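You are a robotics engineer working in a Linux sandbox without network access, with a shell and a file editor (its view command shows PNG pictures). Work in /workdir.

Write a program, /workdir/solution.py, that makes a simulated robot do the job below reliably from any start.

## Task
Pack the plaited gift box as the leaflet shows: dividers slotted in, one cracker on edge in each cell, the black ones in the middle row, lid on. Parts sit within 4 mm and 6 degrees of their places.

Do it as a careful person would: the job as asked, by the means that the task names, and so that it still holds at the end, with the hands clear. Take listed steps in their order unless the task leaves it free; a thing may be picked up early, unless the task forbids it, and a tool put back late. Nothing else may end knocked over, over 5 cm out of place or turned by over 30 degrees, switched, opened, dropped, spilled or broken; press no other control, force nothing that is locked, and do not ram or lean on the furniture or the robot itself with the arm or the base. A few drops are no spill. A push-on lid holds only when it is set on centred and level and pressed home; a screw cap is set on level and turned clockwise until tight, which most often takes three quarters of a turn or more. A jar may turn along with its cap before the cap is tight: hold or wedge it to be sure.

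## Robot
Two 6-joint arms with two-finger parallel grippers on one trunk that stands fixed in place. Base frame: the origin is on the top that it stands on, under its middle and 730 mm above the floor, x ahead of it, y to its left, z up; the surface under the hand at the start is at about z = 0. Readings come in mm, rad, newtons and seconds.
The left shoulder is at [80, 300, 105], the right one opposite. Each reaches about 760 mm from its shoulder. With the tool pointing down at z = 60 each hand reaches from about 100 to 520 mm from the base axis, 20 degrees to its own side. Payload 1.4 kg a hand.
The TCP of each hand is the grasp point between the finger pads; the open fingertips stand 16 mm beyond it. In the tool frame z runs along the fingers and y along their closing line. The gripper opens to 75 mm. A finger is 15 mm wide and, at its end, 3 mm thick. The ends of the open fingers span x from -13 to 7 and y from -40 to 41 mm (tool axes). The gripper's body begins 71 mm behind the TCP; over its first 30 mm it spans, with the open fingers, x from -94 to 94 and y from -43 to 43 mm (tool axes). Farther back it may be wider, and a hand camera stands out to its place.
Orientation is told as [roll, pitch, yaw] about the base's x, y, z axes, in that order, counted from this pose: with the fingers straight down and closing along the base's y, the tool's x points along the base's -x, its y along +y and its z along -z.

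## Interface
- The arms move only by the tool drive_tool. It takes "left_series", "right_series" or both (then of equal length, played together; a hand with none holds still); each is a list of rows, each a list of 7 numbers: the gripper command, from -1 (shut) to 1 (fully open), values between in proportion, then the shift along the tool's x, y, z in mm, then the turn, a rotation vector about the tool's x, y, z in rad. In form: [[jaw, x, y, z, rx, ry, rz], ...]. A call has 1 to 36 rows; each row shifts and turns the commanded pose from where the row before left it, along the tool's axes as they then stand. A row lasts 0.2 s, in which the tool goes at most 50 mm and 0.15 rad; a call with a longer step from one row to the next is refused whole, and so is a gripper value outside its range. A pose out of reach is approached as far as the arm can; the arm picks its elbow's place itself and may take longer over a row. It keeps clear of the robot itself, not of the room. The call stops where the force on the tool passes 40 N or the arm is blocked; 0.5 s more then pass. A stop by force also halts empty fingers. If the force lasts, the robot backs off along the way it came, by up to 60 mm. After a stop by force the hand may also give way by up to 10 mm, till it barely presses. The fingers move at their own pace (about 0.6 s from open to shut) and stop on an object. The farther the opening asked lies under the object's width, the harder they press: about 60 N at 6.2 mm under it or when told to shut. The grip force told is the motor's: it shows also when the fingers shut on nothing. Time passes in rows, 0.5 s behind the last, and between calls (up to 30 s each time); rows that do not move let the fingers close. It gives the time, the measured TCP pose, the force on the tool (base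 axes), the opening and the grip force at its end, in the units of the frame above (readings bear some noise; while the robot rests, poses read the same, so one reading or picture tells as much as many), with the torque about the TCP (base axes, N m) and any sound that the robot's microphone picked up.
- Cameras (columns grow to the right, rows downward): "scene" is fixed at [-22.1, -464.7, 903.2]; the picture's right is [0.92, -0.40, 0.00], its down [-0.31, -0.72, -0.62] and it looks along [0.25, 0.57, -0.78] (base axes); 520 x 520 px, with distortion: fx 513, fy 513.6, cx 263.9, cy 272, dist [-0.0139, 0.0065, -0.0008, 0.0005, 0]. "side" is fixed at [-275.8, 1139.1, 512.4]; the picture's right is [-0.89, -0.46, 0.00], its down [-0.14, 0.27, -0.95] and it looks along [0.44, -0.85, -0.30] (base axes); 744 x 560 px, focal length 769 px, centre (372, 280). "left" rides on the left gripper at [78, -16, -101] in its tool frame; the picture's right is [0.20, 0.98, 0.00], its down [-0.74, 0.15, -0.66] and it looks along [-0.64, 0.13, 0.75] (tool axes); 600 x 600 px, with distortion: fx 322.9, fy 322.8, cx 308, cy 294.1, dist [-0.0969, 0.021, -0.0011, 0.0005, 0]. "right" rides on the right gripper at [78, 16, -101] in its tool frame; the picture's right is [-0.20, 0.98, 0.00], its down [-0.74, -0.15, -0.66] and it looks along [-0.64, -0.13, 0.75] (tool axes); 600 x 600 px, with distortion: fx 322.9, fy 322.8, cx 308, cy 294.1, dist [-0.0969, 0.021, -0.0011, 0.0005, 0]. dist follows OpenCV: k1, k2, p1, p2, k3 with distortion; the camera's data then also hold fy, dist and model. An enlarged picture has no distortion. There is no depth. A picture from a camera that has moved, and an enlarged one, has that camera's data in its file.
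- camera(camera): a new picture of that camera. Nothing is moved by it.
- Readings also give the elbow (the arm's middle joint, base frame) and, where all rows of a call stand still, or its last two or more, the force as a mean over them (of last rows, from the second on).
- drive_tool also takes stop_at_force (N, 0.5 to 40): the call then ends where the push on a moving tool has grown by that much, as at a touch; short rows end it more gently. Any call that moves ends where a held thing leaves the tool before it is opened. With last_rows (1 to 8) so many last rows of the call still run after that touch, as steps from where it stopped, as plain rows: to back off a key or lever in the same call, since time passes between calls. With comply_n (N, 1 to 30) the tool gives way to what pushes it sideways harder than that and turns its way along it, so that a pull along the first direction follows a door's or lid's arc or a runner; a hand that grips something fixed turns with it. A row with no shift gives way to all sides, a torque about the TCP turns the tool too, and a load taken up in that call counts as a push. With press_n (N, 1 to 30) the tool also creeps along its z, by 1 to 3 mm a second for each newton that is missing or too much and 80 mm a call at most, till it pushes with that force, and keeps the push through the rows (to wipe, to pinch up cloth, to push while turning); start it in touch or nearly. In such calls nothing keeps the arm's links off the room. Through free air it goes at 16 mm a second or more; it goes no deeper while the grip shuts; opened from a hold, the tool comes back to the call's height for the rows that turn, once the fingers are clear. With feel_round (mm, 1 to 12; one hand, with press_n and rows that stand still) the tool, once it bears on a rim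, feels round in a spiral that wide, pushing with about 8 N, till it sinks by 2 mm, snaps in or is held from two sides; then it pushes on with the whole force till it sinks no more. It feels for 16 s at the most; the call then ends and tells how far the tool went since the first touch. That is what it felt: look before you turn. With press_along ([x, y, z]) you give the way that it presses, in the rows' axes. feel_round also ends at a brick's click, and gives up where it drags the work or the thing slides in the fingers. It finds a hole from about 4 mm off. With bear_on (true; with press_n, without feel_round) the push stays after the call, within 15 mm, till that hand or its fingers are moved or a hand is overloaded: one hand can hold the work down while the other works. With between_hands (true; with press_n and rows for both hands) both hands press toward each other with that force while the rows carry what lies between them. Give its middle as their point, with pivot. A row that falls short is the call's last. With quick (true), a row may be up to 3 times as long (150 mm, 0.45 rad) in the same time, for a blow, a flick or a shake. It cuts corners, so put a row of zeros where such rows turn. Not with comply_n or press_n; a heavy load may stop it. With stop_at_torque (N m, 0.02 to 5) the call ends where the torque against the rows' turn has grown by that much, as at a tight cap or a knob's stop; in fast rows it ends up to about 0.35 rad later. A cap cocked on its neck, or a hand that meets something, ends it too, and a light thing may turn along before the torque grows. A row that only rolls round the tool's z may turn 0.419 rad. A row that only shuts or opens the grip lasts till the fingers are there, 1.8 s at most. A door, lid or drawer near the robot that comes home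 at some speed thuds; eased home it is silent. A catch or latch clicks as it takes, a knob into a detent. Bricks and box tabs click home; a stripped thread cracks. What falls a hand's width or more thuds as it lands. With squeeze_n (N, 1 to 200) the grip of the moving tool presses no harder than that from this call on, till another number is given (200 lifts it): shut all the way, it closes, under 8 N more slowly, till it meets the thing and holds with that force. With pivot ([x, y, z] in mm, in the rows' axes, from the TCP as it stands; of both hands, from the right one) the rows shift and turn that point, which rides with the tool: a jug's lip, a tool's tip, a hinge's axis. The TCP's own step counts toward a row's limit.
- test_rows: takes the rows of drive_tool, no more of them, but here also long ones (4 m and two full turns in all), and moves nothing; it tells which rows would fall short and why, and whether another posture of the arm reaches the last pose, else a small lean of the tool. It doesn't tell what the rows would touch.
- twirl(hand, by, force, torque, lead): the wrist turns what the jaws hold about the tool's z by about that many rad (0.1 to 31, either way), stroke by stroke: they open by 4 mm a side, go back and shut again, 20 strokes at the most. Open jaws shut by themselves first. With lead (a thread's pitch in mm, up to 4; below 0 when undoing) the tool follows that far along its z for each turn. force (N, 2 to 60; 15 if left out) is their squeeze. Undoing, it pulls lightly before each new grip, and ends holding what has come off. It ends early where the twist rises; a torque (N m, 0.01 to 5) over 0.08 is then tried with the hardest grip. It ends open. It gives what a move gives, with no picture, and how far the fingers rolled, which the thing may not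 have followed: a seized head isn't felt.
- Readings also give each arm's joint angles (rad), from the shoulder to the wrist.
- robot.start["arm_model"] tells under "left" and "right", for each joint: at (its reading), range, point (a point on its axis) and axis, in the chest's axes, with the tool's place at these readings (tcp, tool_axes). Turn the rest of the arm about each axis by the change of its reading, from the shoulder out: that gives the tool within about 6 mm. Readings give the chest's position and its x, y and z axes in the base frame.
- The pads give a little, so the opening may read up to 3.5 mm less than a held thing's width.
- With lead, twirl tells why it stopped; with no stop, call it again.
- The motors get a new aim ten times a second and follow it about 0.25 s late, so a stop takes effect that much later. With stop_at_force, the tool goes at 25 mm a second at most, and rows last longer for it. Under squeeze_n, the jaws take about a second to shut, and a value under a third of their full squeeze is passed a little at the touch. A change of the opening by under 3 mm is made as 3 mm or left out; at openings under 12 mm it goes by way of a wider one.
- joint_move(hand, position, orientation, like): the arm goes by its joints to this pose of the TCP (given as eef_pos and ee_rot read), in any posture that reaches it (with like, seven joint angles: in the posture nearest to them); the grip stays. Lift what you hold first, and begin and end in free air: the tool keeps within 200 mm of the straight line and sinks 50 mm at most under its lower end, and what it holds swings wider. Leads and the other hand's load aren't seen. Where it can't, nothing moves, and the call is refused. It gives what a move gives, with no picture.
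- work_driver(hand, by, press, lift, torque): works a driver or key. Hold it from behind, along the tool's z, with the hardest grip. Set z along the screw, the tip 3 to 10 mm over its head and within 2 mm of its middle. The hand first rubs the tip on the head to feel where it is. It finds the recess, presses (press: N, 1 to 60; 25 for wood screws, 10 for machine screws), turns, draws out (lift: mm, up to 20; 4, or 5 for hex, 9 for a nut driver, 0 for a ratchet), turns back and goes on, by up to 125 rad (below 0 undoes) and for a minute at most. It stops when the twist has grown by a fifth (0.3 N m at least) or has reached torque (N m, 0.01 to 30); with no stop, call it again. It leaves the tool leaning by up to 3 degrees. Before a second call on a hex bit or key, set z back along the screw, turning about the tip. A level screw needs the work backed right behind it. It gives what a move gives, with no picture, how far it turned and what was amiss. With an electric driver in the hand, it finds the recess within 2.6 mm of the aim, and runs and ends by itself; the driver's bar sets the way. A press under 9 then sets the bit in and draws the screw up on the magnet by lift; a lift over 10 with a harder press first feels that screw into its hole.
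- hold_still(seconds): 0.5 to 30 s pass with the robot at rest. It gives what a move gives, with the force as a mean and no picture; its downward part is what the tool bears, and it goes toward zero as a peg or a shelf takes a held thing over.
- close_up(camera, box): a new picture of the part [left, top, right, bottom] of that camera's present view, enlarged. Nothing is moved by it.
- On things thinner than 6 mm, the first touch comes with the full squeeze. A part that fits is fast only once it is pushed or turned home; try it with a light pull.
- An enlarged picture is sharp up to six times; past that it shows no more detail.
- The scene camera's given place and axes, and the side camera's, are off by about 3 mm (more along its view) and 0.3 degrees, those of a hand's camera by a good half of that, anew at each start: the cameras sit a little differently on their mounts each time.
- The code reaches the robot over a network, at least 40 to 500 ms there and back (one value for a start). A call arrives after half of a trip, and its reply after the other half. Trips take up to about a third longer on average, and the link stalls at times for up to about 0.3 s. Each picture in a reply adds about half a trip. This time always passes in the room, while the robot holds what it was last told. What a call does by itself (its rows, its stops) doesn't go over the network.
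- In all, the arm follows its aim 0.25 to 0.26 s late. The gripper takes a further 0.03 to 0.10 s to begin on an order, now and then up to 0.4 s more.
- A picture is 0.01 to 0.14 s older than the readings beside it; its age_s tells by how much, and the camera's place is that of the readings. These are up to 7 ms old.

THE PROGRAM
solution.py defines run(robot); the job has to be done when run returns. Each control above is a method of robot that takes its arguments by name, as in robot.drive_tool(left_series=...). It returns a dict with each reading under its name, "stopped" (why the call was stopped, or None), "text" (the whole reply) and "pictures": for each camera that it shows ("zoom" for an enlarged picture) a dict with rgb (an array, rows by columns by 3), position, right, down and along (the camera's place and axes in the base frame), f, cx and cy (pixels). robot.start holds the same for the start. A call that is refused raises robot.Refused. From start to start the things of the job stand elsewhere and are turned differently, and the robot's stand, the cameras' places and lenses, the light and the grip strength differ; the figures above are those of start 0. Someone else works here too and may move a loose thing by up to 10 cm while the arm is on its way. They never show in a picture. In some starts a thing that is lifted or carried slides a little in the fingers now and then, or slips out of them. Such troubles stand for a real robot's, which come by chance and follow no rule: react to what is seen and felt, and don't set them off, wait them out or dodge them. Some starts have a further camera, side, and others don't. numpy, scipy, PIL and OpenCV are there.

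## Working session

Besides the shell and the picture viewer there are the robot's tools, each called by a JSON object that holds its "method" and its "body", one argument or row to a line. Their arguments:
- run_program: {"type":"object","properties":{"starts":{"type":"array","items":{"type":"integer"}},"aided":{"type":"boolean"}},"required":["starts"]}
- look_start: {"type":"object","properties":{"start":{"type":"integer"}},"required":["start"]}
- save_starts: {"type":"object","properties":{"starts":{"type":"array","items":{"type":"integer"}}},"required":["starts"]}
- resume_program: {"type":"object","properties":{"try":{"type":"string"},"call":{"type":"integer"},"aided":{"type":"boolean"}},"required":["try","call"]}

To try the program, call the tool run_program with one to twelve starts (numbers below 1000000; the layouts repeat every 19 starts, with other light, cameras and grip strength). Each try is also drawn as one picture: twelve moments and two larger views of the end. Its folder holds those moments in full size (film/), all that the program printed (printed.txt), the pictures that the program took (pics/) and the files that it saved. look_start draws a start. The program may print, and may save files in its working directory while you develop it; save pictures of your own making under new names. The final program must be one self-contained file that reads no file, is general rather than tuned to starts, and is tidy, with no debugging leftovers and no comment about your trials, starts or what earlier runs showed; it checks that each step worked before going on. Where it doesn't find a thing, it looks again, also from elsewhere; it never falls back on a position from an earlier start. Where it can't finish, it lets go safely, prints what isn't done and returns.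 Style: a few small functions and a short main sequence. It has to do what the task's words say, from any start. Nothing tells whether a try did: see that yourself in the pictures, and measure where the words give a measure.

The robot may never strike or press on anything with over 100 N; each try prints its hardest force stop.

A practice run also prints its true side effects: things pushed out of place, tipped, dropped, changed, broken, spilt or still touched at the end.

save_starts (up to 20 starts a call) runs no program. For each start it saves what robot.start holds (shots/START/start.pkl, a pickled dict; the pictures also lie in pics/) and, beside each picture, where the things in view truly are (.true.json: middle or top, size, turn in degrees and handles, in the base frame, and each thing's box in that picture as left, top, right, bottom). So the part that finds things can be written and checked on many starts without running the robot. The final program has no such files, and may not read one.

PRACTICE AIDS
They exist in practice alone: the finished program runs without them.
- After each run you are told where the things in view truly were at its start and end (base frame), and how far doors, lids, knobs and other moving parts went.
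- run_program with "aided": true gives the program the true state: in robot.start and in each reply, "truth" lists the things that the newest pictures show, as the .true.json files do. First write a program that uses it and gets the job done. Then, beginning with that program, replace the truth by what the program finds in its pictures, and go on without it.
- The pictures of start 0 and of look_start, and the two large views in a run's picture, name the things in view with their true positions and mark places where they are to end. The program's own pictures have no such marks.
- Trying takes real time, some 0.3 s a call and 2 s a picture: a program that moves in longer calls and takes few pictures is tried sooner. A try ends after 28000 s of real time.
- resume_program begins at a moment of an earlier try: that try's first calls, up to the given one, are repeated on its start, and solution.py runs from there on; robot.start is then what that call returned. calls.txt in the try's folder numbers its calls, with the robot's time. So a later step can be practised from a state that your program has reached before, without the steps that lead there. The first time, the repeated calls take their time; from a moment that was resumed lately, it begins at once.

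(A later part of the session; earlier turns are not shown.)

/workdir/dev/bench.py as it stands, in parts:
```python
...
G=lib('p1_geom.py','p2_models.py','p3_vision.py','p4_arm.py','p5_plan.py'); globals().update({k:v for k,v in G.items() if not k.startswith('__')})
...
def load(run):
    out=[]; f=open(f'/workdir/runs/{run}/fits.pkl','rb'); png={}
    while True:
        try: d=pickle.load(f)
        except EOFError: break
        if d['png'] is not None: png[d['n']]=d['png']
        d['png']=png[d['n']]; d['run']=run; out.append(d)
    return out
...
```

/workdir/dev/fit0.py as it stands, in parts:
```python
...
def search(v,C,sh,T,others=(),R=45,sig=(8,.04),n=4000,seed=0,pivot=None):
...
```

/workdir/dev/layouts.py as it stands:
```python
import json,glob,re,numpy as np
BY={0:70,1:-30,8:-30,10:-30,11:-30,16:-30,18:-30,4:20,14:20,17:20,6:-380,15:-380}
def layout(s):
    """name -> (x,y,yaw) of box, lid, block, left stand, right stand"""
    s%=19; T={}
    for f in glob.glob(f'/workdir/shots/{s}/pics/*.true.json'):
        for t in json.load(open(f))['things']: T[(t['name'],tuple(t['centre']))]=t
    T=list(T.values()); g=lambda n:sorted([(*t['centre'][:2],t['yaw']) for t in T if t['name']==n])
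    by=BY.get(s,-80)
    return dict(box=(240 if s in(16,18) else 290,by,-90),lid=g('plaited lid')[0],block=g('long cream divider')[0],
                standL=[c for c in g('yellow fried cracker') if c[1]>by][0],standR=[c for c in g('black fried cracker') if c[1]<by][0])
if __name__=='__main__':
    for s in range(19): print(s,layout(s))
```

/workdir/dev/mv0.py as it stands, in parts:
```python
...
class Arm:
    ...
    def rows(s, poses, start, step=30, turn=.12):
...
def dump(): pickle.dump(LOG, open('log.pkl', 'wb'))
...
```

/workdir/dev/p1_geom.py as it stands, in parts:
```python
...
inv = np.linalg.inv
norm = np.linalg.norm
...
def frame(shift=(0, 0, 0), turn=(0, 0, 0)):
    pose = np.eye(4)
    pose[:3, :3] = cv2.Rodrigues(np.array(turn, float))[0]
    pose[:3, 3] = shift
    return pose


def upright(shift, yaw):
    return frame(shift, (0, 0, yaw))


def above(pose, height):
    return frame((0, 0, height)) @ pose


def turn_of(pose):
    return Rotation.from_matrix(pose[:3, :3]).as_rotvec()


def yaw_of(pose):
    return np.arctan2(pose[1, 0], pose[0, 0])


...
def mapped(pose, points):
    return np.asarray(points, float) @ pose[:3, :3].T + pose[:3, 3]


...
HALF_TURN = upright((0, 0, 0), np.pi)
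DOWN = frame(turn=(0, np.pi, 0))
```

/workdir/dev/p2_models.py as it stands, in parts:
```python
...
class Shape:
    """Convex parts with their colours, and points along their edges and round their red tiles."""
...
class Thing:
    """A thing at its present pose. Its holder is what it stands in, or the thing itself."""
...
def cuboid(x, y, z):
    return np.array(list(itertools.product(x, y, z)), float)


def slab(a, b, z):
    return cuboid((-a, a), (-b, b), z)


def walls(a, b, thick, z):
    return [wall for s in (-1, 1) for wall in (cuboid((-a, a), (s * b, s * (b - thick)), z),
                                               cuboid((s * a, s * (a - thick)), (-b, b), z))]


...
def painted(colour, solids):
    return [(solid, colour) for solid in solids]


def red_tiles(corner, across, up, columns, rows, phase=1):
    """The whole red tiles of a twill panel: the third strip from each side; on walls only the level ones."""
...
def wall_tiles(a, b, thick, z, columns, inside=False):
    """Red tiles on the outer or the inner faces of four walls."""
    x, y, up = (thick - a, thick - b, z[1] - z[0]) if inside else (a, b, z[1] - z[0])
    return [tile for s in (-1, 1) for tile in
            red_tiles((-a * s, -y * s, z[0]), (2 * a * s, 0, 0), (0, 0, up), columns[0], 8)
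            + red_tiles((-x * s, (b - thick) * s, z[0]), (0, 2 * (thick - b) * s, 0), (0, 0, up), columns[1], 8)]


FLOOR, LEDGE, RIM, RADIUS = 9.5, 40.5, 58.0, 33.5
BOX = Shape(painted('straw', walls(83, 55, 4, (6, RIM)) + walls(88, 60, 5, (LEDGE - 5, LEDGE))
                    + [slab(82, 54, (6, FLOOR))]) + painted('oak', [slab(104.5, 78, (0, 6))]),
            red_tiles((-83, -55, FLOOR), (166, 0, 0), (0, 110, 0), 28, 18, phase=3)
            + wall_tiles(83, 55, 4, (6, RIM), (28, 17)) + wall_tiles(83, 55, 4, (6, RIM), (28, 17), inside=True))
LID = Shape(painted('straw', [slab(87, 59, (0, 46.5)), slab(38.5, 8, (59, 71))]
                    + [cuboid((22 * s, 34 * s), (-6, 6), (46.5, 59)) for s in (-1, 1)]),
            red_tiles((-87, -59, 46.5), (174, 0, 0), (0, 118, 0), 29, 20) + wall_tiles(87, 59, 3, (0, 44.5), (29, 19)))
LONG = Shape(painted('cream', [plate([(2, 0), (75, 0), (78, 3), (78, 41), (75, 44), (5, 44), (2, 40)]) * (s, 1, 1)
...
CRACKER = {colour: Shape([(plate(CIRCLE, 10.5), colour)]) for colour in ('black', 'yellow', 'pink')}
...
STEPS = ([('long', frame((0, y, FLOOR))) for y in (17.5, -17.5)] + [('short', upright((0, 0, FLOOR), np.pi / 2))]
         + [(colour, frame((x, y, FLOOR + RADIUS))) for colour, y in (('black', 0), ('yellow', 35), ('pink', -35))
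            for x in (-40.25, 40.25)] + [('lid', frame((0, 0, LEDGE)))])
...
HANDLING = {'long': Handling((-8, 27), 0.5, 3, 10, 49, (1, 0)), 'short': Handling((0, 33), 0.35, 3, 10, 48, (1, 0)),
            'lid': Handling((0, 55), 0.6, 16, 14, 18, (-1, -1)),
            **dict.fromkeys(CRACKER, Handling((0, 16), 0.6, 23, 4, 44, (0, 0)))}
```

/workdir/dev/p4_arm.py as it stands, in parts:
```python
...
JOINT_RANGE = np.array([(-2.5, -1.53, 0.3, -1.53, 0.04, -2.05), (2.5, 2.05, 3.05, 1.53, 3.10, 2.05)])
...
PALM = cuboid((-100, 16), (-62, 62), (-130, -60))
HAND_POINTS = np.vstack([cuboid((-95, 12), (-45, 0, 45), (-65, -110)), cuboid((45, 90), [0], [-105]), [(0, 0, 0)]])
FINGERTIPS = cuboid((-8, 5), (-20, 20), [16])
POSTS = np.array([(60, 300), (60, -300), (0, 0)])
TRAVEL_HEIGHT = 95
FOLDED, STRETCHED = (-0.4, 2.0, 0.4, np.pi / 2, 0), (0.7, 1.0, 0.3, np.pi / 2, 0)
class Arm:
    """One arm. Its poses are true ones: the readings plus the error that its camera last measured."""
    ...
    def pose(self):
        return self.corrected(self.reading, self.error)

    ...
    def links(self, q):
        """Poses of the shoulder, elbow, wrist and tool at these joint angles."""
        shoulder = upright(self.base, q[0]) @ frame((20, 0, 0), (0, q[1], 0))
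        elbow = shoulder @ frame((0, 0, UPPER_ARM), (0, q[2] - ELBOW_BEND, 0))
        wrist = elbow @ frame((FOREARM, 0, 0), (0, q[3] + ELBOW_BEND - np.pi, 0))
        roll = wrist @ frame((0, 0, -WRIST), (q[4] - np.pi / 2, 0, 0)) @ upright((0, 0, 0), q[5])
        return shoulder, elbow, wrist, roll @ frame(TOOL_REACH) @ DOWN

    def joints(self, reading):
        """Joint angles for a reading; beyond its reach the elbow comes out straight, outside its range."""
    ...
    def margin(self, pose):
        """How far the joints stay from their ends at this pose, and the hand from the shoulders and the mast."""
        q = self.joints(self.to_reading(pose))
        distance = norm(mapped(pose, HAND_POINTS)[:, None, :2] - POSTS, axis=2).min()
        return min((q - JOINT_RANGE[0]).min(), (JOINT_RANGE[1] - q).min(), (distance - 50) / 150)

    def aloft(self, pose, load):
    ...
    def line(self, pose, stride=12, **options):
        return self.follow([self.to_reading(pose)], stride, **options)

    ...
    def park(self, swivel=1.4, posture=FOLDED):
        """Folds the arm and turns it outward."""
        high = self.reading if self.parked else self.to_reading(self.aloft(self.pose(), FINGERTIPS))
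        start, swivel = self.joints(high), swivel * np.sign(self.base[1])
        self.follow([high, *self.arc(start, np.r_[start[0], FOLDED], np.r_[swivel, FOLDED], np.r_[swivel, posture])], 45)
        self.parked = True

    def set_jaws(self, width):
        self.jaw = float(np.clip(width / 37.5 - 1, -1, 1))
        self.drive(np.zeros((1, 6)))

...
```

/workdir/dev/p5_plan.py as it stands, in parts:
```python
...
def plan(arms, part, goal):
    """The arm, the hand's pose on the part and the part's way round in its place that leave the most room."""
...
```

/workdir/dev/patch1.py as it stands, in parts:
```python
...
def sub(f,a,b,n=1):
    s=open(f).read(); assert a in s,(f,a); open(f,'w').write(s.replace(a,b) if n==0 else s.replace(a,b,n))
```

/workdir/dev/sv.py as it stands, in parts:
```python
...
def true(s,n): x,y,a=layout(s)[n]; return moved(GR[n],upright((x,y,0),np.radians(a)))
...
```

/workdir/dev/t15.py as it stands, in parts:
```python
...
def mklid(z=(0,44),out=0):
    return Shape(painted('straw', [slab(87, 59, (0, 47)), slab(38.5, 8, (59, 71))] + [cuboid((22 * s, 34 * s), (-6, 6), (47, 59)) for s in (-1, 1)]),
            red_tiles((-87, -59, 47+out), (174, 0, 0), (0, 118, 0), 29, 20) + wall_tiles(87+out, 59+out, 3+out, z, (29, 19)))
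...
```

View /workdir/pics/a.png

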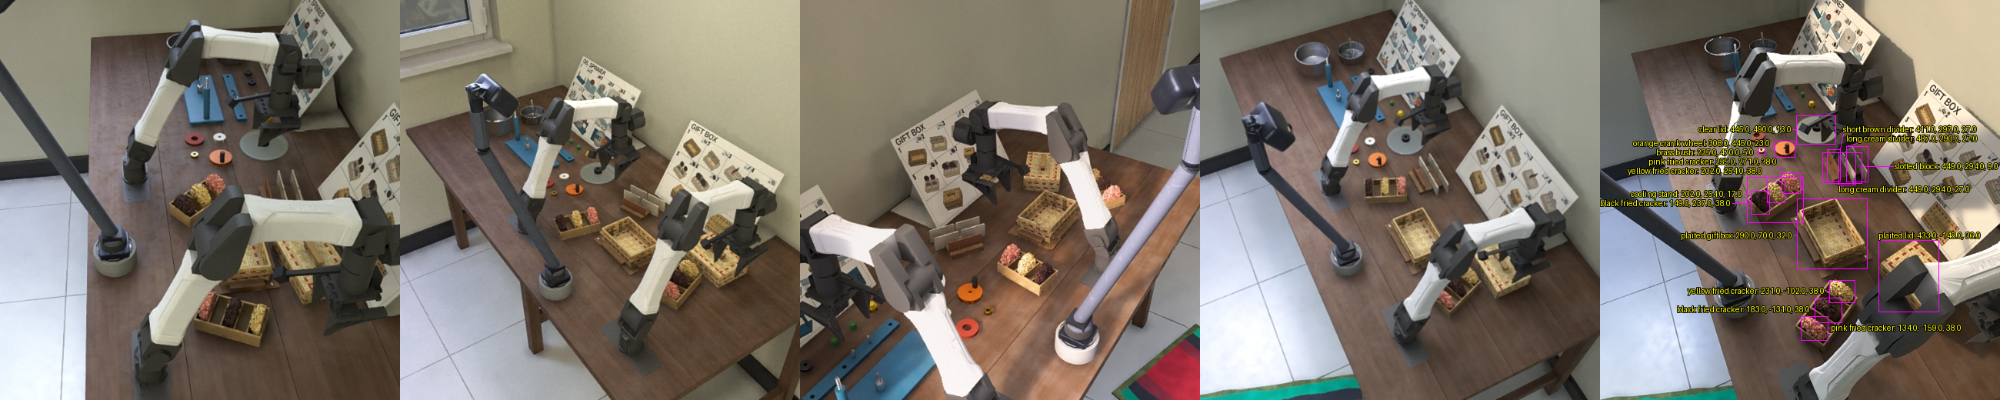

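```bash
cd /workdir/dev; cat patch1.py | head -20; ls; ls ../shots | tr '\n' ' '; grep -l 'plan(' t*.py
```

```text
import re
def sub(f,a,b,n=1):
    s=open(f).read(); assert a in s,(f,a); open(f,'w').write(s.replace(a,b) if n==0 else s.replace(a,b,n))
an1.py
b1.py
b2.py
b3.py
b4.py
bench.py
build.sh
c4.pkl
c5.pkl
dbg.py
ex1.py
ex2.py
ex3.py
ex4.py
ex5.py
exp1.py
f1.py
f2.py
f3.py
f4.py
f5.py
f6.py
f7.py
fing.pkl
fit0.py
fit1.py
kin.py
layouts.py
models0.py
mont.py
mv0.py
o0
o1
p1_geom.py
p2_models.py
p3_vision.py
p4_arm.py
p5_plan.py
p6_job.py
patch1.py
ref006.pkl
rep.py
sv.py
t1.py
t10.py
t11.py
t12.py
t13.py
t14.py
t15.py
t16.py
t2.py
t3.py
t4.py
t5.py
t6.py
t7.py
t8.py
t9.py
vt.py
0 1 10 11 12 13 14 15 16 17 18 2 3 4 5 6 7 8 9 t9.py
```

```bash
cd /workdir/dev; cat t9.py; cat t10.py | head -40; python3 layouts.py | cut -c1-220
```

```text
from sv import *
st=pickle.load(open('/workdir/shots/0/start.pkl','rb'))
class R: start=st
arms=[Arm(R,s) for s in('left','right')]
for s in range(19):
    T=[t for n in layout(s) for t in true(s,n)]; box=T[0].pose; o=[]
    for t in T: t.name={id(LONG):'long',id(SHORT):'short'}.get(id(t.shape),t.name)
    for name,place in STEPS:
        g=box@place; part=max([t for t in T if t.name==name],key=lambda t:t.pose[1,3]); T.remove(part)
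        room,arm,grip,g,tilt=plan(arms,part,g); load=np.vstack([FINGERTIPS,mapped(inv(grip),part.shape.corners)])
        a,b=[arm.aloft(p@grip,load) for p in(above(part.pose,55),hover(g,part,82))]; way=arm.arc(arm.joints(a),arm.joints(b)); low=min(mapped(p,load)[:,2].min() for p in way); far=max(mapped(p,np.vstack([load,HAND_POINTS]))[:,0].max() for p in way)
        o.append('%s%s%3d/%2d/%2d/%3d'%(name[0],arm.side[0].upper(),room*100,round(tilt*100),min(low,99),far))
    print('%2d'%s,*o)
from bench import *
import re,collections
G['note']=lambda *a,**k:None
class R: pass
r=R(); r.start=pickle.load(open('/workdir/shots/6/start.pkl','rb')); arm=Arm(r,'left')
D=pickle.load(open('/workdir/runs/023_start6/t.pkl','rb'))
C=collections.Counter(re.sub(r'[-\d\.]+,? ?','',t)[-200:][:110] for _,_,t in D); print(C.most_common(5))
bad=np.array([bool(re.search(r'short: row [\d, ]*8',t)) for _,_,t in D]); print(bad.sum(),len(D))
near=np.array([T[1,3]>135 for T,_,_ in D])
def rep(tag,f,m):
    f=np.array(f)[m]; b=bad[m]
    if b.any(): print(tag,'bad top',np.sort(f[b])[-6:].round(),'ok below that',(f[~b]<np.sort(f[b])[-2]).sum(),'of',(~b).sum(),'ok low',np.sort(f[~b])[:3].round())
    else: print(tag,'no bad; min',f.min())
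old=[norm(mapped(T,HAND_POINTS)[:,None,:2]-POSTS,axis=2).min() for T,_,_ in D]
rep('old',old,near); rep('old mast',old,~near)
def seg(P,a,b):
    t=((P-a)@(b-a)/((b-a)@(b-a))).clip(0,1); return norm(P-a-t[:,None]*(b-a),axis=1)
for name,H in dict(hp=HAND_POINTS,b=np.vstack([cuboid((-95,-44,12),(-45,0,45),(-65,-110)),cuboid((45,90),[-16],[-105]),[(0,0,0)]]),c=np.vstack([cuboid((-95,-44,12),(-45,0,45),(-65,-110)),[(0,0,0)]]),d=np.vstack([cuboid((-85,-44,0),(-60,0,60),(-65,-110)),cuboid((45,100),[-16],[-105]),[(0,0,0)]])).items():
    rep(name+' xy sh',[norm(mapped(T,H)[:,:2]-arm.links(q)[0][:2,3],axis=1).min() for T,q,_ in D],near)
    f=[]
    for T,q,_ in D:
        L=arm.links(q); P=mapped(T,H); f.append(min(seg(P,L[0][:3,3],L[1][:3,3]).min(),seg(P,L[0][:3,3],arm.base*(1,1,0)).min()))
    rep(name+' seg',f,near)
0 {'box': (290, 70, -90), 'lid': (433.0, -148.0, -78.0), 'block': (449.0, 294.0, -95.0), 'standL': (202.0, 254.0, -73.0), 'standR': (183.0, -131.0, -60.0)}
1 {'box': (290, -30, -90), 'lid': (448.0, -90.0, -80.0), 'block': (439.0, 143.0, -94.0), 'standL': (221.0, 158.0, -53.0), 'standR': (240.0, -210.0, -116.0)}
2 {'box': (290, -80, -90), 'lid': (457.0, -212.0, -92.0), 'block': (461.0, 15.0, -84.0), 'standL': (293.0, 148.0, -104.0), 'standR': (278.0, -276.0, -71.0)}
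3 {'box': (290, -80, -90), 'lid': (450.0, -299.0, 100.0), 'block': (464.0, 75.0, -98.0), 'standL': (183.0, 106.0, -60.0), 'standR': (251.0, -327.0, -110.0)}
4 {'box': (290, 20, -90), 'lid': (468.0, -190.0, -91.0), 'block': (449.0, 171.0, -76.0), 'standL': (201.0, 205.0, -103.0), 'standR': (302.0, -211.0, -71.0)}
5 {'box': (290, -80, -90), 'lid': (436.0, -359.0, -91.0), 'block': (463.0, 155.0, -96.0), 'standL': (212.0, 119.0, -115.0), 'standR': (255.0, -297.0, -95.0)}
6 {'box': (290, -380, -90), 'lid': (431.0, -603.0, -64.0), 'block': (453.0, -160.0, -121.0), 'standL': (222.0, -148.0, -97.0), 'standR': (213.0, -605.0, -121.0)}
7 {'box': (290, -80, -90), 'lid': (461.0, -299.0, -87.0), 'block': (441.0, 134.0, -79.0), 'standL': (237.0, 156.0, -96.0), 'standR': (280.0, -294.0, -57.0)}
8 {'box': (290, -30, -90), 'lid': (446.0, -130.0, -93.0), 'block': (449.0, 124.0, -101.0), 'standL': (280.0, 170.0, -122.0), 'standR': (258.0, -221.0, -106.0)}
9 {'box': (290, -80, -90), 'lid': (442.0, -306.0, -97.0), 'block': (453.0, 121.0, -88.0), 'standL': (190.0, 80.0, -81.0), 'standR': (271.0, -294.0, -66.0)}
10 {'box': (290, -30, -90), 'lid': (446.0, -217.0, -96.0), 'block': (459.0, 114.0, -80.0), 'standL': (186.0, 182.0, -58.0), 'standR': (229.0, -215.0, -120.0)}
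11 {'box': (290, -30, -90), 'lid': (472.0, -98.0, -91.0), 'block': (451.0, 209.0, -100.0), 'standL': (179.0, 152.0, -68.0), 'standR': (302.0, -224.0, -97.0)}
12 {'box': (290, -80, -90), 'lid': (446.0, -273.0, -101.0), 'block': (463.0, 43.0, -80.0), 'standL': (282.0, 168.0, -76.0), 'standR': (235.0, -311.0, -72.0)}
13 {'box': (290, -80, -90), 'lid': (453.0, -162.0, -99.0), 'block': (444.0, 61.0, -94.0), 'standL': (281.0, 139.0, -95.0), 'standR': (250.0, -320.0, -121.0)}
14 {'box': (290, 20, -90), 'lid': (437.0, -190.0, -75.0), 'block': (463.0, 172.0, -78.0), 'standL': (217.0, 238.0, -89.0), 'standR': (244.0, -178.0, -66.0)}
15 {'box': (290, -380, -90), 'lid': (456.0, -377.0, 81.0), 'block': (450.0, -138.0, -92.0), 'standL': (289.0, -154.0, -63.0), 'standR': (188.0, -597.0, -119.0)}
16 {'box': (240, -30, -90), 'lid': (420.0, -230.0, -90.0), 'block': (385.0, 186.0, -93.0), 'standL': (224.0, 199.0, -112.0), 'standR': (258.0, -247.0, -70.0)}
17 {'box': (290, 20, -90), 'lid': (441.0, -96.0, -96.0), 'block': (449.0, 204.0, -99.0), 'standL': (236.0, 244.0, -93.0), 'standR': (228.0, -178.0, -93.0)}
18 {'box': (240, -30, -90), 'lid': (420.0, -230.0, -90.0), 'block': (405.0, 144.0, -96.0), 'standL': (235.0, 204.0, -66.0), 'standR': (266.0, -215.0, -84.0)}
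```

```bash
cd /workdir/dev; cat > /tmp/p.py <<'E'
from patch1 import sub
sub('p4_arm.py',"""HAND_POINTS = np.vstack([cuboid((-95, 12), (-45, 0, 45), (-65, -110)), cuboid((45, 90), [0], [-105]), [(0, 0, 0)]])
""","""HAND_POINTS = np.vstack([cuboid((-95, -44, 12), (-45, 0, 45), (-65, -110)), cuboid((45, 90), (-16, 16), [-105]), [(0, 0, 0)]])
""")
sub('p4_arm.py',"""POSTS = np.array([(60, 300), (60, -300), (0, 0)])
""","""POSTS = np.vstack([cuboid([60], (-300, 300), (20, 60, 100)), cuboid([-10], [0], range(0, 300, 40))])
""")
sub('p4_arm.py',"""        distance = norm(mapped(pose, HAND_POINTS)[:, None, :2] - POSTS, axis=2).min()
        return min((q - JOINT_RANGE[0]).min(), (JOINT_RANGE[1] - q).min(), (distance - 50) / 150)
""","""        upper_arm = np.linspace(*(link[:3, 3] for link in self.links(q)[:2]), 8)
        distance = norm(mapped(pose, HAND_POINTS)[:, None] - np.vstack([POSTS, upper_arm]), axis=2).min()
        return min((q - JOINT_RANGE[0]).min(), (JOINT_RANGE[1] - q).min(), (distance - 65) / 150)
""")
sub('p4_arm.py',"the hand from the shoulders and the mast","the hand from the robot's own parts")
sub('p2_models.py',"""                    + [slab(82, 54, (6, FLOOR))]) + painted('oak', [slab(104.5, 78, (0, 6))]),""","""                    + [slab(82, 54, (6, FLOOR))]) + painted('oak', JIG),""")
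sub('p2_models.py',"""BOX = Shape(painted('straw', walls(83, 55, 4, (6, RIM)) + walls(88, 60, 5, (LEDGE - 5, LEDGE))""","""JIG = [slab(104.5, 76, (0, 6))] + [block * (s, s, 1) for s in (-1, 1) for block in (cuboid((-59, 59), (56, 75.5), (6, 18)),
                                                                                    cuboid((84, 103), (-39.5, 39.5), (6, 18)))]
BOX = Shape(painted('straw', walls(83, 55, 4, (6, RIM)) + walls(88, 60, 5, (LEDGE - 6, LEDGE))""")
sub('p2_models.py',"""            + wall_tiles(83, 55, 4, (6, RIM), (28, 17)) + wall_tiles(83, 55, 4, (6, RIM), (28, 17), inside=True))""",
"""            + wall_tiles(83.25, 55.25, 4.25, (FLOOR, 57.3), (28, 17)) + wall_tiles(83, 55, 4, (FLOOR, 57.3), (28, 17), inside=True))""")
sub('p2_models.py',"9.5, 40.5, 58.0","9.5, 41.0, 58.0")
sub('p2_models.py',"""slab(87, 59, (0, 46.5))""","slab(87, 59, (0, 47))")
sub('p2_models.py',"""(46.5, 59)""","(47, 59)")
sub('p2_models.py',"""red_tiles((-87, -59, 46.5), (174, 0, 0), (0, 118, 0), 29, 20) + wall_tiles(87, 59, 3, (0, 44.5), (29, 19)))""","""red_tiles((-87, -59, 47.25), (174, 0, 0), (0, 118, 0), 29, 20) + wall_tiles(87.25, 59.25, 3.25, (-0.5, 43.5), (29, 19)))""")
E
PYTHONPATH=. python3 /tmp/p.py
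cat > feas.py <<'E'
from bench import *
import json,glob
from layouts import layout
G['note']=lambda *a,**k:None
class R: start=pickle.load(open('/workdir/shots/0/start.pkl','rb'))
arms=[Arm(R,s) for s in('left','right')]
def parts(s):
    T={}
    for f in glob.glob(f'/workdir/shots/{s}/pics/*.true.json'):
        for t in json.load(open(f))['things']: T[(t['name'],tuple(t['centre']))]=t
    out=[]
    for t in T.values():
        n=t['name'].split()[0] if 'plaited' not in t['name'] else t['name'].split()[-1]; x,y,_=t['centre']; yaw=np.radians(t['yaw'])
        if n in CRACKER: out.append(Thing(n,CRACKER[n],upright((x,y,38.5),yaw+np.pi/2)))
        if n in('long','short'): out.append(Thing(n,G[n.upper()],upright((x,y,5),yaw)))
        if n=='lid': out.append(Thing(n,LID,upright((x,y,0),yaw)))
    b=layout(s)['box']; return Thing('box',BOX,upright((*b[:2],0),-np.pi/2)),out
if __name__=='__main__':
  for s in range(19):
    box,T=parts(s); o=[]
    for name,place in STEPS:
        g=box.pose@place; c=[t for t in T if t.name==name]
        if not c: o.append('   ?    '); continue
        part=min(c,key=lambda t:norm(t.pose[:2,3]-g[:2,3])); T.remove(part)
        try: arm,grip,way=plan(arms,part,g)
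        except Trouble: o.append('  XXX   '); continue
        room=min(arm.margin(p@grip) for p in (part.pose,above(part.pose,33),way,above(way,HANDLING[name].entry+20)))
        o.append('%s%s%3d/%2d'%(name[0],arm.side[0].upper(),room*100,round(np.arcsin((inv(grip))[2,0])*100)))
    eye=[a for a in arms if a is not arm][0]
    m=[max(eye.margin(upright(box.pose[:3,3],turn-np.sign(eye.base[1])*np.pi/2)@frame((-220,0,h),(0,-t,0))@DOWN) for h in (130,160) for t in (.4,.7)) for turn in (-.75,-.6,-.45,-.3,0,.3,.45,.6,.75)]
    print('%2d'%s,*o,(np.array(m)*100).astype(int))
E
python3 feas.py
```

```text
 0 lL 27/-20 lL 18/-20 sL 31/-20 bL -1/-10 bR 18/20 yL  8/ 0 yR 18/25 pL 14/20 pL 17/-45 lR 19/-30 [-24 -12  -3   4  14  18  18  10  -4]
 1 lL 24/20 lL 18/20 sL 17/20 bL 23/20 bR 26/20 yL 18/20 yR 23/20 pL 27/20 pR 26/20 lR 15/-30 [-23  -6   6  16  35  37  23  18  21]
 2 lL 22/30 lL 17/40 sR 20/-30 bL 16/20 bR 19/20 yL 16/25 yR 24/20 pL 21/20 pR  6/-10 lR 19/-20 [-31  -5   9  21  52  42  35  34  37]
 3 lL 17/25 lL 13/50 sL 17/35 bL 16/-20 bR 13/ 5 yR 21/20 yR 24/20 pL 21/20   XXX    lR 20/-20 [-31  -5   9  21  52  42  35  34  37]
 4 lL 30/20 lL 25/20 sL 26/20   XXX    bR 24/20 yL  5/ 5 yR 19/20 pL 23/20 pR 16/10 lR 14/-20 [-22  -8   1  10  22  31  21   6   5]
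 5 lL 20/25 lL 15/45 sL 17/35 bL 16/20 bR 14/ 5 yL 16/25 yR 24/20 pL 21/20   XXX    lR 21/20 [-31  -5   9  21  52  42  35  34  37]
 6 lR 26/-20 lR 25/-20 sR 34/-20 bR 16/20 bR 23/20 yR 17/20 yR 22/20 pR 14/20 pR 23/20 lR 16/25 [-13  -5  -5  -5  77  79  54  42  42]
 7 lL 20/25 lL 19/20 sL 17/35 bL 16/20 bR 26/20 yL 16/25 yR 24/20 pL 21/20 pR 21/20 lR 15/20 [-31  -5   9  21  52  42  35  34  37]
 8 lL 22/20 lL 14/40 sL 17/20 bL 12/10 bR 26/20 yL 18/20 yR 23/20 pL 27/20 pR 24/20 lR 19/-20 [-23  -6   6  16  35  37  23  18  21]
 9 lL 20/25 lL 17/25 sL 17/35 bL 15/-30 bR 19/20 yR 21/20 yR 24/20 pL 21/20 pR 10/-5 lR 21/-20 [-31  -5   9  21  52  42  35  34  37]
10 lL 24/20 lL 20/25 sL 17/20 bL 21/-20 bR 26/20 yL 18/20 yR 23/20 pL 27/20 pR 22/20 lR 20/-20 [-23  -6   6  16  35  37  23  18  21]
11 lL 24/20 lL 14/20 sL 17/20 bL 22/-20 bR 26/20 yL 18/20 yR 23/20 pL 27/20 pR 23/20 lR 15/-30 [-23  -6   6  16  35  37  23  18  21]
12 lL 20/25 lL 21/35 sL 17/35 bL 16/20 bR 10/ 0 yL 16/25 yR 24/20 pL 21/20   XXX    lR 22/-20 [-31  -5   9  21  52  42  35  34  37]
13 lL 20/25 lL 17/35 sR 27/-35 bL 16/20 bR 15/10 yL 16/25 yR 24/20 pL 21/20 pR  5/ 0 lR 21/-20 [-31  -5   9  21  52  42  35  34  37]
14 lL 30/20 lL 19/20 sL 26/20   XXX    bR 19/20 yL  5/ 5 yR 19/20 pL 22/20 pR  3/ 0 lR 14/20 [-22  -8   1  10  22  31  21   6   5]
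15 lR 26/-20 lR 16/-20 sR 34/-20 bR 16/20 bR 23/20 yR 17/20 yR 22/20 pR 14/20 pR 23/20 lR 14/-20 [-13  -5  -5  -5  77  79  54  42  42]
16 lL 31/20 lL 33/20 sL 21/20   XXX    bR 17/10 yL 10/10 yR 28/20 pL 30/20 pR  0/-10 lR 25/-20 [-6  4 13 20 32 21  9 10 24]
17 lL 25/20 lL 15/20 sL 26/20   XXX    bR 24/20 yL  9/ 5 yR 19/20 pL 29/20 pR 22/20 lR 21/-25 [-22  -8   1  10  22  31  21   6   5]
18 lL 31/20 lL 27/20 sL 21/20 bL 25/20 bR 22/20 yL 25/20 yR 28/20 pL 30/20 pR  9/-5 lR 25/-20 [-6  4 13 20 32 21  9 10 24]
```

```bash
cd /workdir; for s in 0 3 4 5; do echo $s; grep -A200 '^== \(black\|pink\)' runs/021_start$s/log.txt | grep '^== \|^GRIP' | paste - - | grep 'black\|pink' | cut -c1-140; done; cd dev; cat > t17.py <<'E'
from feas import *
for s,name,sgn in ((0,'black',1),(3,'pink',-1),(4,'black',1),(5,'pink',-1),(12,'pink',-1),(14,'black',1),(16,'black',1),(17,'black',1),(16,'pink',-1)):
    box,T=parts(s); part=max([t for t in T if t.name==name],key=lambda t:sgn*t.pose[1,3]); print(s,part.pose[:2,3],round(np.degrees(yaw_of(part.pose))))
    for arm in arms:
        for side in (np.eye(4),HALF_TURN):
            m=[min(arm.margin(above(part.pose,h)@side@frame((0,0,16),(0,-t,0))@DOWN@frame((1.5,0,-16))) for h in (0,33)) for t in np.arange(-.9,.91,.15)]
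            if max(m)>-.1: print('   ',arm.side,(np.array(m)*100).astype(int))
E
python3 t17.py
```

```text
0
== black left [ 0.  0. -1.] [150.6 237.6  38.5]	GRIP [ 0.2  1.4 -6.9 -0.6  0.4  0.6] mount [-0.   1.9  0. ] 33
== black left [ 0.2  0.  -1. ] [ 184.9 -131.6   38.5]	GRIP [ 0.9  0.4  1.2  0.3 -0.3 -0.1] mount [-0.1  1.9  0. ] 42
== yellow left [ 0.2  0.  -1. ] [ 233.5 -103.9   38.5]	== pink left [ 0.2  0.  -1. ] [257.4 271.3  38.5]
GRIP [-0.5 -0.3 -0.2  0.2 -0.1 -0. ] mount [-0.3  1.8  0.2] 67	== pink left [ 0.2  0.  -1. ] [ 136.2 -159.3   38.5]
3
4
== black left [ 0.1  0.  -1. ] [153.3 212.7  38.5]	GRIP [-0.4 -0.2 -0.3  0.  -0.1 -0.2] mount [1.7 3.2 1.2] 33
== black right [ 0.2  0.  -1. ] [ 306.5 -217.2   38.5]	GRIP [-0.1  0.  -0.8 -0.1 -0.1 -0.2] mount [-1.  -0.2  0.1] 7
== yellow right [ 0.2  0.  -1. ] [ 359.6 -199.4   38.5]	== pink left [ 0.2  0.  -1. ] [262.3 187.   38.5]
GRIP [-0.2 -0.3  0.3  0.4  0.3  0.2] mount [1.8 3.2 1.2] 49	== pink right [-0.2  0.  -1. ] [ 253.4 -234.9   38.5]
5
== black right [-0.2  0.  -1. ] [161.9 133.9  38.5]	GRIP [ 0.7  0.  -0.6 -0.6 -0.5  0. ] mount [-0.2  0.2  0.2] 7
== black right [-0.2  0.  -1. ] [ 255.2 -304.4   38.5]	GRIP [-0.5  0.4  0.2 -0.3 -0.4 -0. ] mount [-0.4  0.   0.3] 15
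== yellow right [-0.2  0.  -1. ] [ 310.9 -309.7   38.5]	== pink right [-0.2  0.  -1. ] [263.6  86.9  38.5]
GRIP [-1.2 -0.5 -1.6  0.1 -0.1  0. ] mount [-0.4  0.1  0.4] 40	== pink right [-0.1  0.  -1. ] [ 199.4 -299.1   38.5]
0 [149. 237.] 17
    left [ -7  -3   1   4   4   0  -5 -11 -17 -22 -26 -27 -26]
    right [-66 -56 -47 -39 -32 -26 -21 -16 -11  -9 -13 -15 -15]
3 [ 198. -308.] -20
    left [-67 -56 -47 -38 -30 -23 -16  -9  -9 -20 -25 -22 -25]
    right [-17 -11  -4   2   2  -4  -8 -17 -23 -24 -25 -35 -34]
4 [146. 217.] -13
    left [-12  -7  -1   0  -2  -5  -6  -8  -8 -13 -18 -22 -31]
5 [ 199. -292.] -5
    right [-18 -11  -4   2   2  -3  -9 -19 -29 -33 -38 -37 -33]
12 [ 181. -328.] 18
    right [-13  -7  -1   1   0  -3  -4  -7  -7 -11 -16 -21 -31]
14 [161. 236.] 1
    left [-12  -6  -1   0  -1  -4  -4  -5  -7 -14 -19 -21 -31]
16 [172. 220.] -22
    left [-18 -11  -4   2   1  -4  -9 -18 -27 -29 -30 -38 -35]
17 [180. 247.] -3
    left [-16  -9  -3   2   0  -6  -9 -16 -20 -19 -23 -32 -32]
16 [ 206. -266.] 20
    right [-20 -13  -5   1   8   1  -3 -14 -23 -30 -39 -34 -40]
```

```bash
cd /workdir/dev; cat ex5.py; python3 - <<'E'
import pickle,collections,re
D=pickle.load(open('/workdir/runs/023_start6/t.pkl','rb'))
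seen=set()
for T,q,t in D:
    k=re.sub(r'[-\d\.]+,? ?','',t)
    if k not in seen and len(seen)<6: seen.add(k); print(repr(t[-420:]))
E
```

```text
def note(*a,**k): pass
def run(robot):
    import pickle,re
    arm=Arm(robot,'left'); rng=np.random.default_rng(0); out=[]
    Arm(robot,'right').park(); arm.set_jaws(43); arm.line(upright((280,280,130),0)@DOWN,30)
    q0=arm.joints(arm.reading)
    while len(out)<700:
        p=(rng.uniform(90,230),rng.uniform(150,470) if len(out)%3 else rng.uniform(-120,120),rng.uniform(40,140))
        T=upright(p,rng.uniform(-np.pi,np.pi))@frame(turn=(0,-rng.uniform(-.2,.7),0))@DOWN; q=arm.joints(T)
        if min((q-JOINT_RANGE[0]).min(),(JOINT_RANGE[1]-q).min())<0.04 or arm.margin(T)<-0.15: continue
        if norm(mapped(T,HAND_POINTS)[:,None,:2]-POSTS,axis=2).min()>125: continue
        way=[arm.links(q0+(q-q0)*s)[-1] for s in np.linspace(0,1,9)[1:]]; last=arm.reading; rows=[]
        for w in way: c=inv(last)@w; last=w; rows.append([arm.jaw,*map(float,c[:3,3]),*map(float,turn_of(c))])
        out.append((T,q,robot.test_rows(left_series=rows)['text'][-420:]))
    pickle.dump(out,open('t.pkl','wb'))
'every row is in reach'
"left hand would fall short: row 8 (row 8: the arm would meet the robot's body; short by 15.0 mm and 0.105 rad; no clear posture reaches the last pose from here; it does with the tool turned by [-0.262, 0.07, 0.0] rad about the base axes)"
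"left hand would fall short: row 8 (row 8: the arm would meet the robot's body; short by 22.0 mm and 0.07 rad; no clear posture reaches the last pose from here)"
'left hand would fall short: row 8 (row 8: the arm would meet the other arm; short by 13.0 mm and 0.017 rad; no clear posture reaches the last pose from here; it does with the tool turned by [-0.227, 0.087, -0.07] rad about the base axes)'
```

```bash
cd /workdir/dev; cat > ex6.py <<'E'
def note(*a,**k): pass
def run(robot):
    import pickle,re
    arm=Arm(robot,'left'); out=[]
    Arm(robot,'right').park(); arm.set_jaws(43); arm.line(upright((280,280,130),0)@DOWN,30)
    q0=arm.joints(arm.reading)
    for k,(x,y,yaw) in enumerate([(149,237,17),(198,308,20),(146,217,-13),(199,292,5),(181,328,-18),(161,236,1),(172,220,-22),(180,247,-3),(206,266,-20)]):
      for side in (0,180):
        for t in np.arange(-.6,.76,.15):
          for h in (0,33):
            T=upright((x,y,38.5+h),np.radians(yaw+side))@frame((0,0,16),(0,-t,0))@DOWN@frame((1.5,0,-16)); q=arm.joints(T)
            if min((q-JOINT_RANGE[0]).min(),(JOINT_RANGE[1]-q).min())<-0.2: continue
            way=[arm.links(q0+(q-q0)*s)[-1] for s in np.linspace(0,1,9)[1:]]; last=arm.reading; rows=[]
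            for w in way: c=inv(last)@w; last=w; rows.append([arm.jaw,*map(float,c[:3,3]),*map(float,turn_of(c))])
            out.append((T,q,robot.test_rows(left_series=rows)['text'][-420:],(k,side,round(t,2),h)))
    pickle.dump(out,open('t.pkl','wb'))
E
cat p1_geom.py p2_models.py p3_vision.py p4_arm.py p5_plan.py ex6.py > ../solution.py; python3 -m py_compile ../solution.py && echo ok
```

```text
ok
```

{"method": "run_program", "body": {
  "starts": [6]
}}

```text
start 6: the program ran to its end; ended at 24 s after 237 calls; force stops 0; side effects: none; picture: runs/024_start6/film.png
truly, at the start (base frame, mm): plaited lid middle [431.0, -603.0, 36.0], turned -64.0 degrees; long cream divider middle [453.0, -160.0, 27.0], turned -121.0 degrees; long cream divider middle [486.0, -179.0, 27.0], turned -121.0 degrees; short brown divider middle [421.0, -140.0, 27.0], turned -121.0 degrees; black fried cracker middle [166.0, -141.0, 38.0], turned -97.0 degrees; yellow fried cracker middle [222.0, -148.0, 38.0], turned -97.0 degrees; pink fried cracker middle [277.0, -155.0, 38.0], turned -97.0 degrees; pink fried cracker middle [165.0, -576.0, 38.0], turned -121.0 degrees; black fried cracker middle [213.0, -605.0, 38.0], turned -121.0 degrees; yellow fried cracker middle [261.0, -633.0, 38.0], turned -121.0 degrees; blue gear bridge middle [405.0, 311.0, 19.0], turned -90.0 degrees; spinner base middle [295.0, 311.0, 77.0], turned -90.0 degrees; green axle cap middle [480.0, 240.0, 9.0], turned -90.0 degrees; plaited gift box middle [290.0, -380.0, 32.0], turned -90.0 degrees; small yellow gear middle [485.0, 170.0, 12.0], turned -90.0 degrees; slotted block middle [453.0, -160.0, 9.0], turned -121.0 degrees
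truly, at the end (base frame, mm): plaited lid middle [431.0, -603.0, 36.0], turned -64.0 degrees; long cream divider middle [453.0, -160.0, 27.0], turned -121.0 degrees; long cream divider middle [486.0, -179.0, 27.0], turned -121.0 degrees; short brown divider middle [421.0, -140.0, 27.0], turned -121.0 degrees; black fried cracker middle [166.0, -141.0, 38.0], turned -97.0 degrees; yellow fried cracker middle [222.0, -148.0, 38.0], turned -97.0 degrees; pink fried cracker middle [277.0, -155.0, 38.0], turned -97.0 degrees; pink fried cracker middle [165.0, -576.0, 38.0], turned -121.0 degrees; black fried cracker middle [213.0, -605.0, 38.0], turned -121.0 degrees; yellow fried cracker middle [261.0, -633.0, 38.0], turned -121.0 degrees; spinner base middle [295.0, 311.0, 77.0], turned -90.0 degrees; blue gear bridge middle [405.0, 311.0, 19.0], turned -90.0 degrees; red rubber pad middle [245.0, 95.0, 5.0], turned -90.0 degrees; white gear middle [320.0, 90.0, 6.0], turned -90.0 degrees; green axle cap middle [480.0, 240.0, 9.0], turned -90.0 degrees; small yellow gear middle [485.0, 170.0, 12.0], turned -90.0 degrees
```

```bash
cd /workdir/dev; cat > t18.py <<'E'
from feas import *
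import re,collections
D=pickle.load(open('/workdir/runs/024_start6/t.pkl','rb')); R=collections.defaultdict(dict); arm=arms[0]
for T,q,t,(k,side,tilt,h) in D:
    m=re.search(r'row 8: (.*?); short by ([\d.]+) mm',t); j=min((q-JOINT_RANGE[0]).min(),(JOINT_RANGE[1]-q).min())
    R[k,side].setdefault(tilt,[]).append(('%s%d'%('B' if 'body' in m.group(1) else 'j',float(m.group(2))) if m else 'ok')+('(%d)'%(100*arm.margin(T)) if j>arm.margin(T) else '[%d]'%(100*j)))
for k,v in R.items(): print(k,'  '.join('%.2f:%s'%(t,'/'.join(x)) for t,x in v.items() if 'ok' in ''.join(x) or abs(t)<.35))
E
python3 t18.py
```

```text
(0, 0) -0.60:ok(2)/ok[1]  -0.45:ok(4)/ok[5]  -0.30:ok(4)/ok[9]  -0.15:ok(0)/ok(8)  0.00:ok(-5)/ok(5)  0.15:B3(-11)/ok(2)  0.30:B9(-17)/ok(-1)  0.45:B13(-22)/ok(-6)  0.60:ok(-26)/ok(-11)  0.75:ok(-27)/ok(-16)
(0, 180) -0.60:ok(-25)/ok(-19)  -0.45:ok(-26)/B6(-13)  -0.30:B15(-24)/B6(-10)  -0.15:B18(-20)/B6(-5)  0.00:B18(-15)/ok(0)  0.15:B16(-11)/j10[-6]
(1, 0) -0.60:ok(8)/j9[-4]  -0.45:ok(5)/ok[2]  -0.30:ok(2)/ok(4)  -0.15:ok(-4)/ok(1)  0.00:ok(-8)/ok(-1)  0.15:ok(-17)/ok(-7)  0.30:ok(-23)/ok(-10)  0.45:B9(-24)/ok(-17)  0.60:ok(-25)/ok(-22)  0.75:ok(-35)/B11(-21)
(1, 180) -0.60:ok(-34)/ok(-35)  -0.45:ok(-36)/ok(-30)
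(2, 0) -0.60:ok(1)/j6[-1]  -0.45:ok(0)/ok(3)  -0.30:ok(-2)/ok(1)  -0.15:ok(-5)/ok(0)  0.00:ok(-6)/ok(0)  0.15:ok(-8)/ok(-1)  0.30:ok(-8)/ok(0)  0.45:ok(-13)/ok(0)  0.60:B6(-18)/ok(-6)  0.75:B16(-22)/ok(-11)
(2, 180) -0.60:ok(-29)/ok(-35)  -0.45:ok(-28)/ok(-30)  -0.30:ok(-34)/ok(-23)  -0.15:ok(-30)/B17(-20)
(3, 0) -0.60:ok[7]/ok[-4]  -0.45:ok(5)/ok[2]  -0.30:ok(2)/ok(5)  -0.15:ok(-3)/ok(1)  0.00:ok(-9)/ok(-2)  0.15:ok(-19)/ok(-8)  0.30:B14(-29)/ok(-13)  0.45:ok(-33)/B6(-23)  0.60:ok(-38)/ok(-33)  0.75:ok(-37)/ok(-35)
(3, 180) -0.60:ok(-36)/ok(-33)
(4, 0) -0.60:ok(3)/j6[-1]  -0.45:ok(1)/ok[4]  -0.30:ok(0)/ok(3)  -0.15:ok(-3)/ok(2)  0.00:B8(-4)/ok(2)  0.15:ok(-7)/ok(0)  0.30:ok(-7)/ok(1)  0.45:ok(-11)/B9(0)  0.60:ok(-16)/ok(-5)  0.75:ok(-21)/B9(-10)
(4, 180) -0.60:ok(-27)/ok(-37)  -0.45:ok(-29)/ok(-31)  -0.30:ok(-36)/B15(-23)  -0.15:ok(-31)/B14(-19)
(5, 0) -0.60:ok(1)/j4[-1]  -0.45:ok(0)/ok[4]  -0.30:ok(-1)/ok(2)  -0.15:ok(-4)/ok(2)  0.00:ok(-4)/ok(2)  0.15:ok(-5)/ok(1)  0.30:ok(-7)/ok(3)  0.45:ok(-14)/ok(-1)  0.60:B7(-19)/ok(-7)  0.75:B12(-21)/ok(-12)
(5, 180) -0.60:ok(-26)/ok(-34)  -0.45:ok(-27)/ok(-29)  -0.30:ok(-33)/B16(-21)  -0.15:ok(-29)/B13(-18)
(6, 0) -0.60:ok(8)/j11[-4]  -0.45:ok(4)/ok[2]  -0.30:ok(1)/ok(4)  -0.15:ok(-4)/ok(1)  0.00:ok(-9)/ok(-2)  0.15:ok(-18)/ok(-8)  0.30:B5(-27)/ok(-12)  0.45:B17(-29)/ok(-21)  0.60:ok(-30)/B5(-27)  0.75:ok(-38)/ok(-25)
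(6, 180) -0.60:ok(-31)/ok(-32)  -0.45:ok(-38)/ok(-29)
(7, 0) -0.60:ok(5)/j10[-3]  -0.45:ok(2)/ok[3]  -0.30:ok(0)/ok(2)  -0.15:ok(-6)/ok(0)  0.00:ok(-9)/ok(-2)  0.15:ok(-16)/ok(-7)  0.30:ok(-20)/ok(-9)  0.45:B6(-19)/ok(-13)  0.60:B16(-23)/ok(-15)  0.75:ok(-32)/ok(-16)
(7, 180) -0.60:ok(-37)/ok(-41)  -0.45:ok(-34)/ok(-33)  -0.30:ok(-36)/ok(-28)
(8, 0) -0.60:ok[6]/ok[-5]  -0.45:ok(10)/ok[1]  -0.30:ok(8)/ok(9)  -0.15:ok(1)/ok(5)  0.00:ok(-3)/ok(1)  0.15:B13(-14)/ok(-4)  0.30:ok(-23)/B5(-10)  0.45:ok(-30)/ok(-21)  0.60:ok(-39)/ok(-30)  0.75:ok(-33)/ok(-34)
(8, 180) -0.60:ok(-36)/ok(-32)
```

```bash
cd /workdir/dev; sed -i "s/m=re.search(r'row 8: (.\*?); short by (\[\\\\d.\]+) mm',t)/m=re.search(r'(the arm would.*?|joint.*?|reach.*?); short by ([\\\\d.]+) mm',t)/" t18.py; sed -i "s/if m else 'ok')/if m else 'ok' if 'every row' in t else '??')/" t18.py; python3 t18.py; python3 - <<'E'
import pickle,re
D=pickle.load(open('/workdir/runs/024_start6/t.pkl','rb'))
seen=set()
for T,q,t,k in D:
    kk=re.sub(r'[-\d\.]+,? ?','',t)[:90]
    if kk not in seen: seen.add(kk); print(k,repr(t[:260]))
E
```

```text
(0, 0) -0.60:ok(2)/ok[1]  -0.45:ok(4)/ok[5]  -0.30:ok(4)/ok[9]  -0.15:ok(0)/ok(8)  0.00:ok(-5)/ok(5)  0.15:B3(-11)/ok(2)  0.30:B9(-17)/ok(-1)  0.45:B13(-22)/ok(-6)  0.60:B4(-26)/ok(-11)
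(0, 180) -0.30:B15(-24)/B6(-10)  -0.15:B18(-20)/B6(-5)  0.00:B18(-15)/ok(0)  0.15:B16(-11)/j10[-6]
(1, 0) -0.60:ok(8)/j9[-4]  -0.45:ok(5)/ok[2]  -0.30:ok(2)/ok(4)  -0.15:ok(-4)/ok(1)  0.00:ok(-8)/ok(-1)  0.15:ok(-17)/ok(-7)  0.30:ok(-23)/ok(-10)  0.45:B9(-24)/ok(-17)  0.60:B6(-25)/ok(-22)
(1, 180) 
(2, 0) -0.60:ok(1)/j6[-1]  -0.45:ok(0)/ok(3)  -0.30:ok(-2)/ok(1)  -0.15:ok(-5)/ok(0)  0.00:ok(-6)/ok(0)  0.15:ok(-8)/ok(-1)  0.30:ok(-8)/ok(0)  0.45:ok(-13)/ok(0)  0.60:B6(-18)/ok(-6)  0.75:B16(-22)/ok(-11)
(2, 180) -0.30:B13(-34)/B2(-23)  -0.15:B11(-30)/B17(-20)
(3, 0) -0.60:ok[7]/j4[-4]  -0.45:ok(5)/ok[2]  -0.30:ok(2)/ok(5)  -0.15:ok(-3)/ok(1)  0.00:ok(-9)/ok(-2)  0.15:ok(-19)/ok(-8)  0.30:B14(-29)/ok(-13)
(3, 180) 
(4, 0) -0.60:ok(3)/j6[-1]  -0.45:ok(1)/ok[4]  -0.30:ok(0)/ok(3)  -0.15:ok(-3)/ok(2)  0.00:B8(-4)/ok(2)  0.15:B6(-7)/ok(0)  0.30:B17(-7)/ok(1)
(4, 180) -0.30:B12(-36)/B15(-23)  -0.15:B7(-31)/B14(-19)
(5, 0) -0.60:ok(1)/j4[-1]  -0.45:ok(0)/ok[4]  -0.30:ok(-1)/ok(2)  -0.15:ok(-4)/ok(2)  0.00:ok(-4)/ok(2)  0.15:ok(-5)/ok(1)  0.30:ok(-7)/ok(3)  0.45:ok(-14)/ok(-1)  0.60:B7(-19)/ok(-7)  0.75:B12(-21)/ok(-12)
(5, 180) -0.30:B11(-33)/B16(-21)  -0.15:B7(-29)/B13(-18)
(6, 0) -0.60:ok(8)/j11[-4]  -0.45:ok(4)/ok[2]  -0.30:ok(1)/ok(4)  -0.15:ok(-4)/ok(1)  0.00:ok(-9)/ok(-2)  0.15:ok(-18)/ok(-8)  0.30:B5(-27)/ok(-12)  0.45:B17(-29)/ok(-21)
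(6, 180) 
(7, 0) -0.60:ok(5)/j10[-3]  -0.45:ok(2)/ok[3]  -0.30:ok(0)/ok(2)  -0.15:ok(-6)/ok(0)  0.00:ok(-9)/ok(-2)  0.15:ok(-16)/ok(-7)  0.30:ok(-20)/ok(-9)  0.45:B6(-19)/ok(-13)  0.60:B16(-23)/ok(-15)  0.75:B10(-32)/ok(-16)
(7, 180) -0.30:B17(-36)/B4(-28)
(8, 0) -0.60:ok[6]/j4[-5]  -0.45:ok(10)/ok[1]  -0.30:ok(8)/ok(9)  -0.15:ok(1)/ok(5)  0.00:ok(-3)/ok(1)  0.15:B13(-14)/ok(-4)  0.30:B13(-23)/B5(-10)
(8, 180) 
(0, 0, np.float64(-0.6), 0) 'every row is in reach'
(0, 0, np.float64(0.15), 0) "left hand would fall short: row 8 (row 8: the arm would meet the robot's body; short by 3.0 mm and 0.0 rad; no clear posture reaches the last pose from here; it does with the tool turned by [-0.07, 0.244, 0.0] rad about the base axes)"
(0, 0, np.float64(0.75), 33) 'left hand would fall short: row 6, 7, 8 (row 6: joint 4 at its end (1 is at the shoulder); short by 5.0 mm and 0.052 rad; no clear posture reaches the last pose from here; it does with the tool turned by [-0.157, 0.506, 0.0] rad about the base axes)'
```

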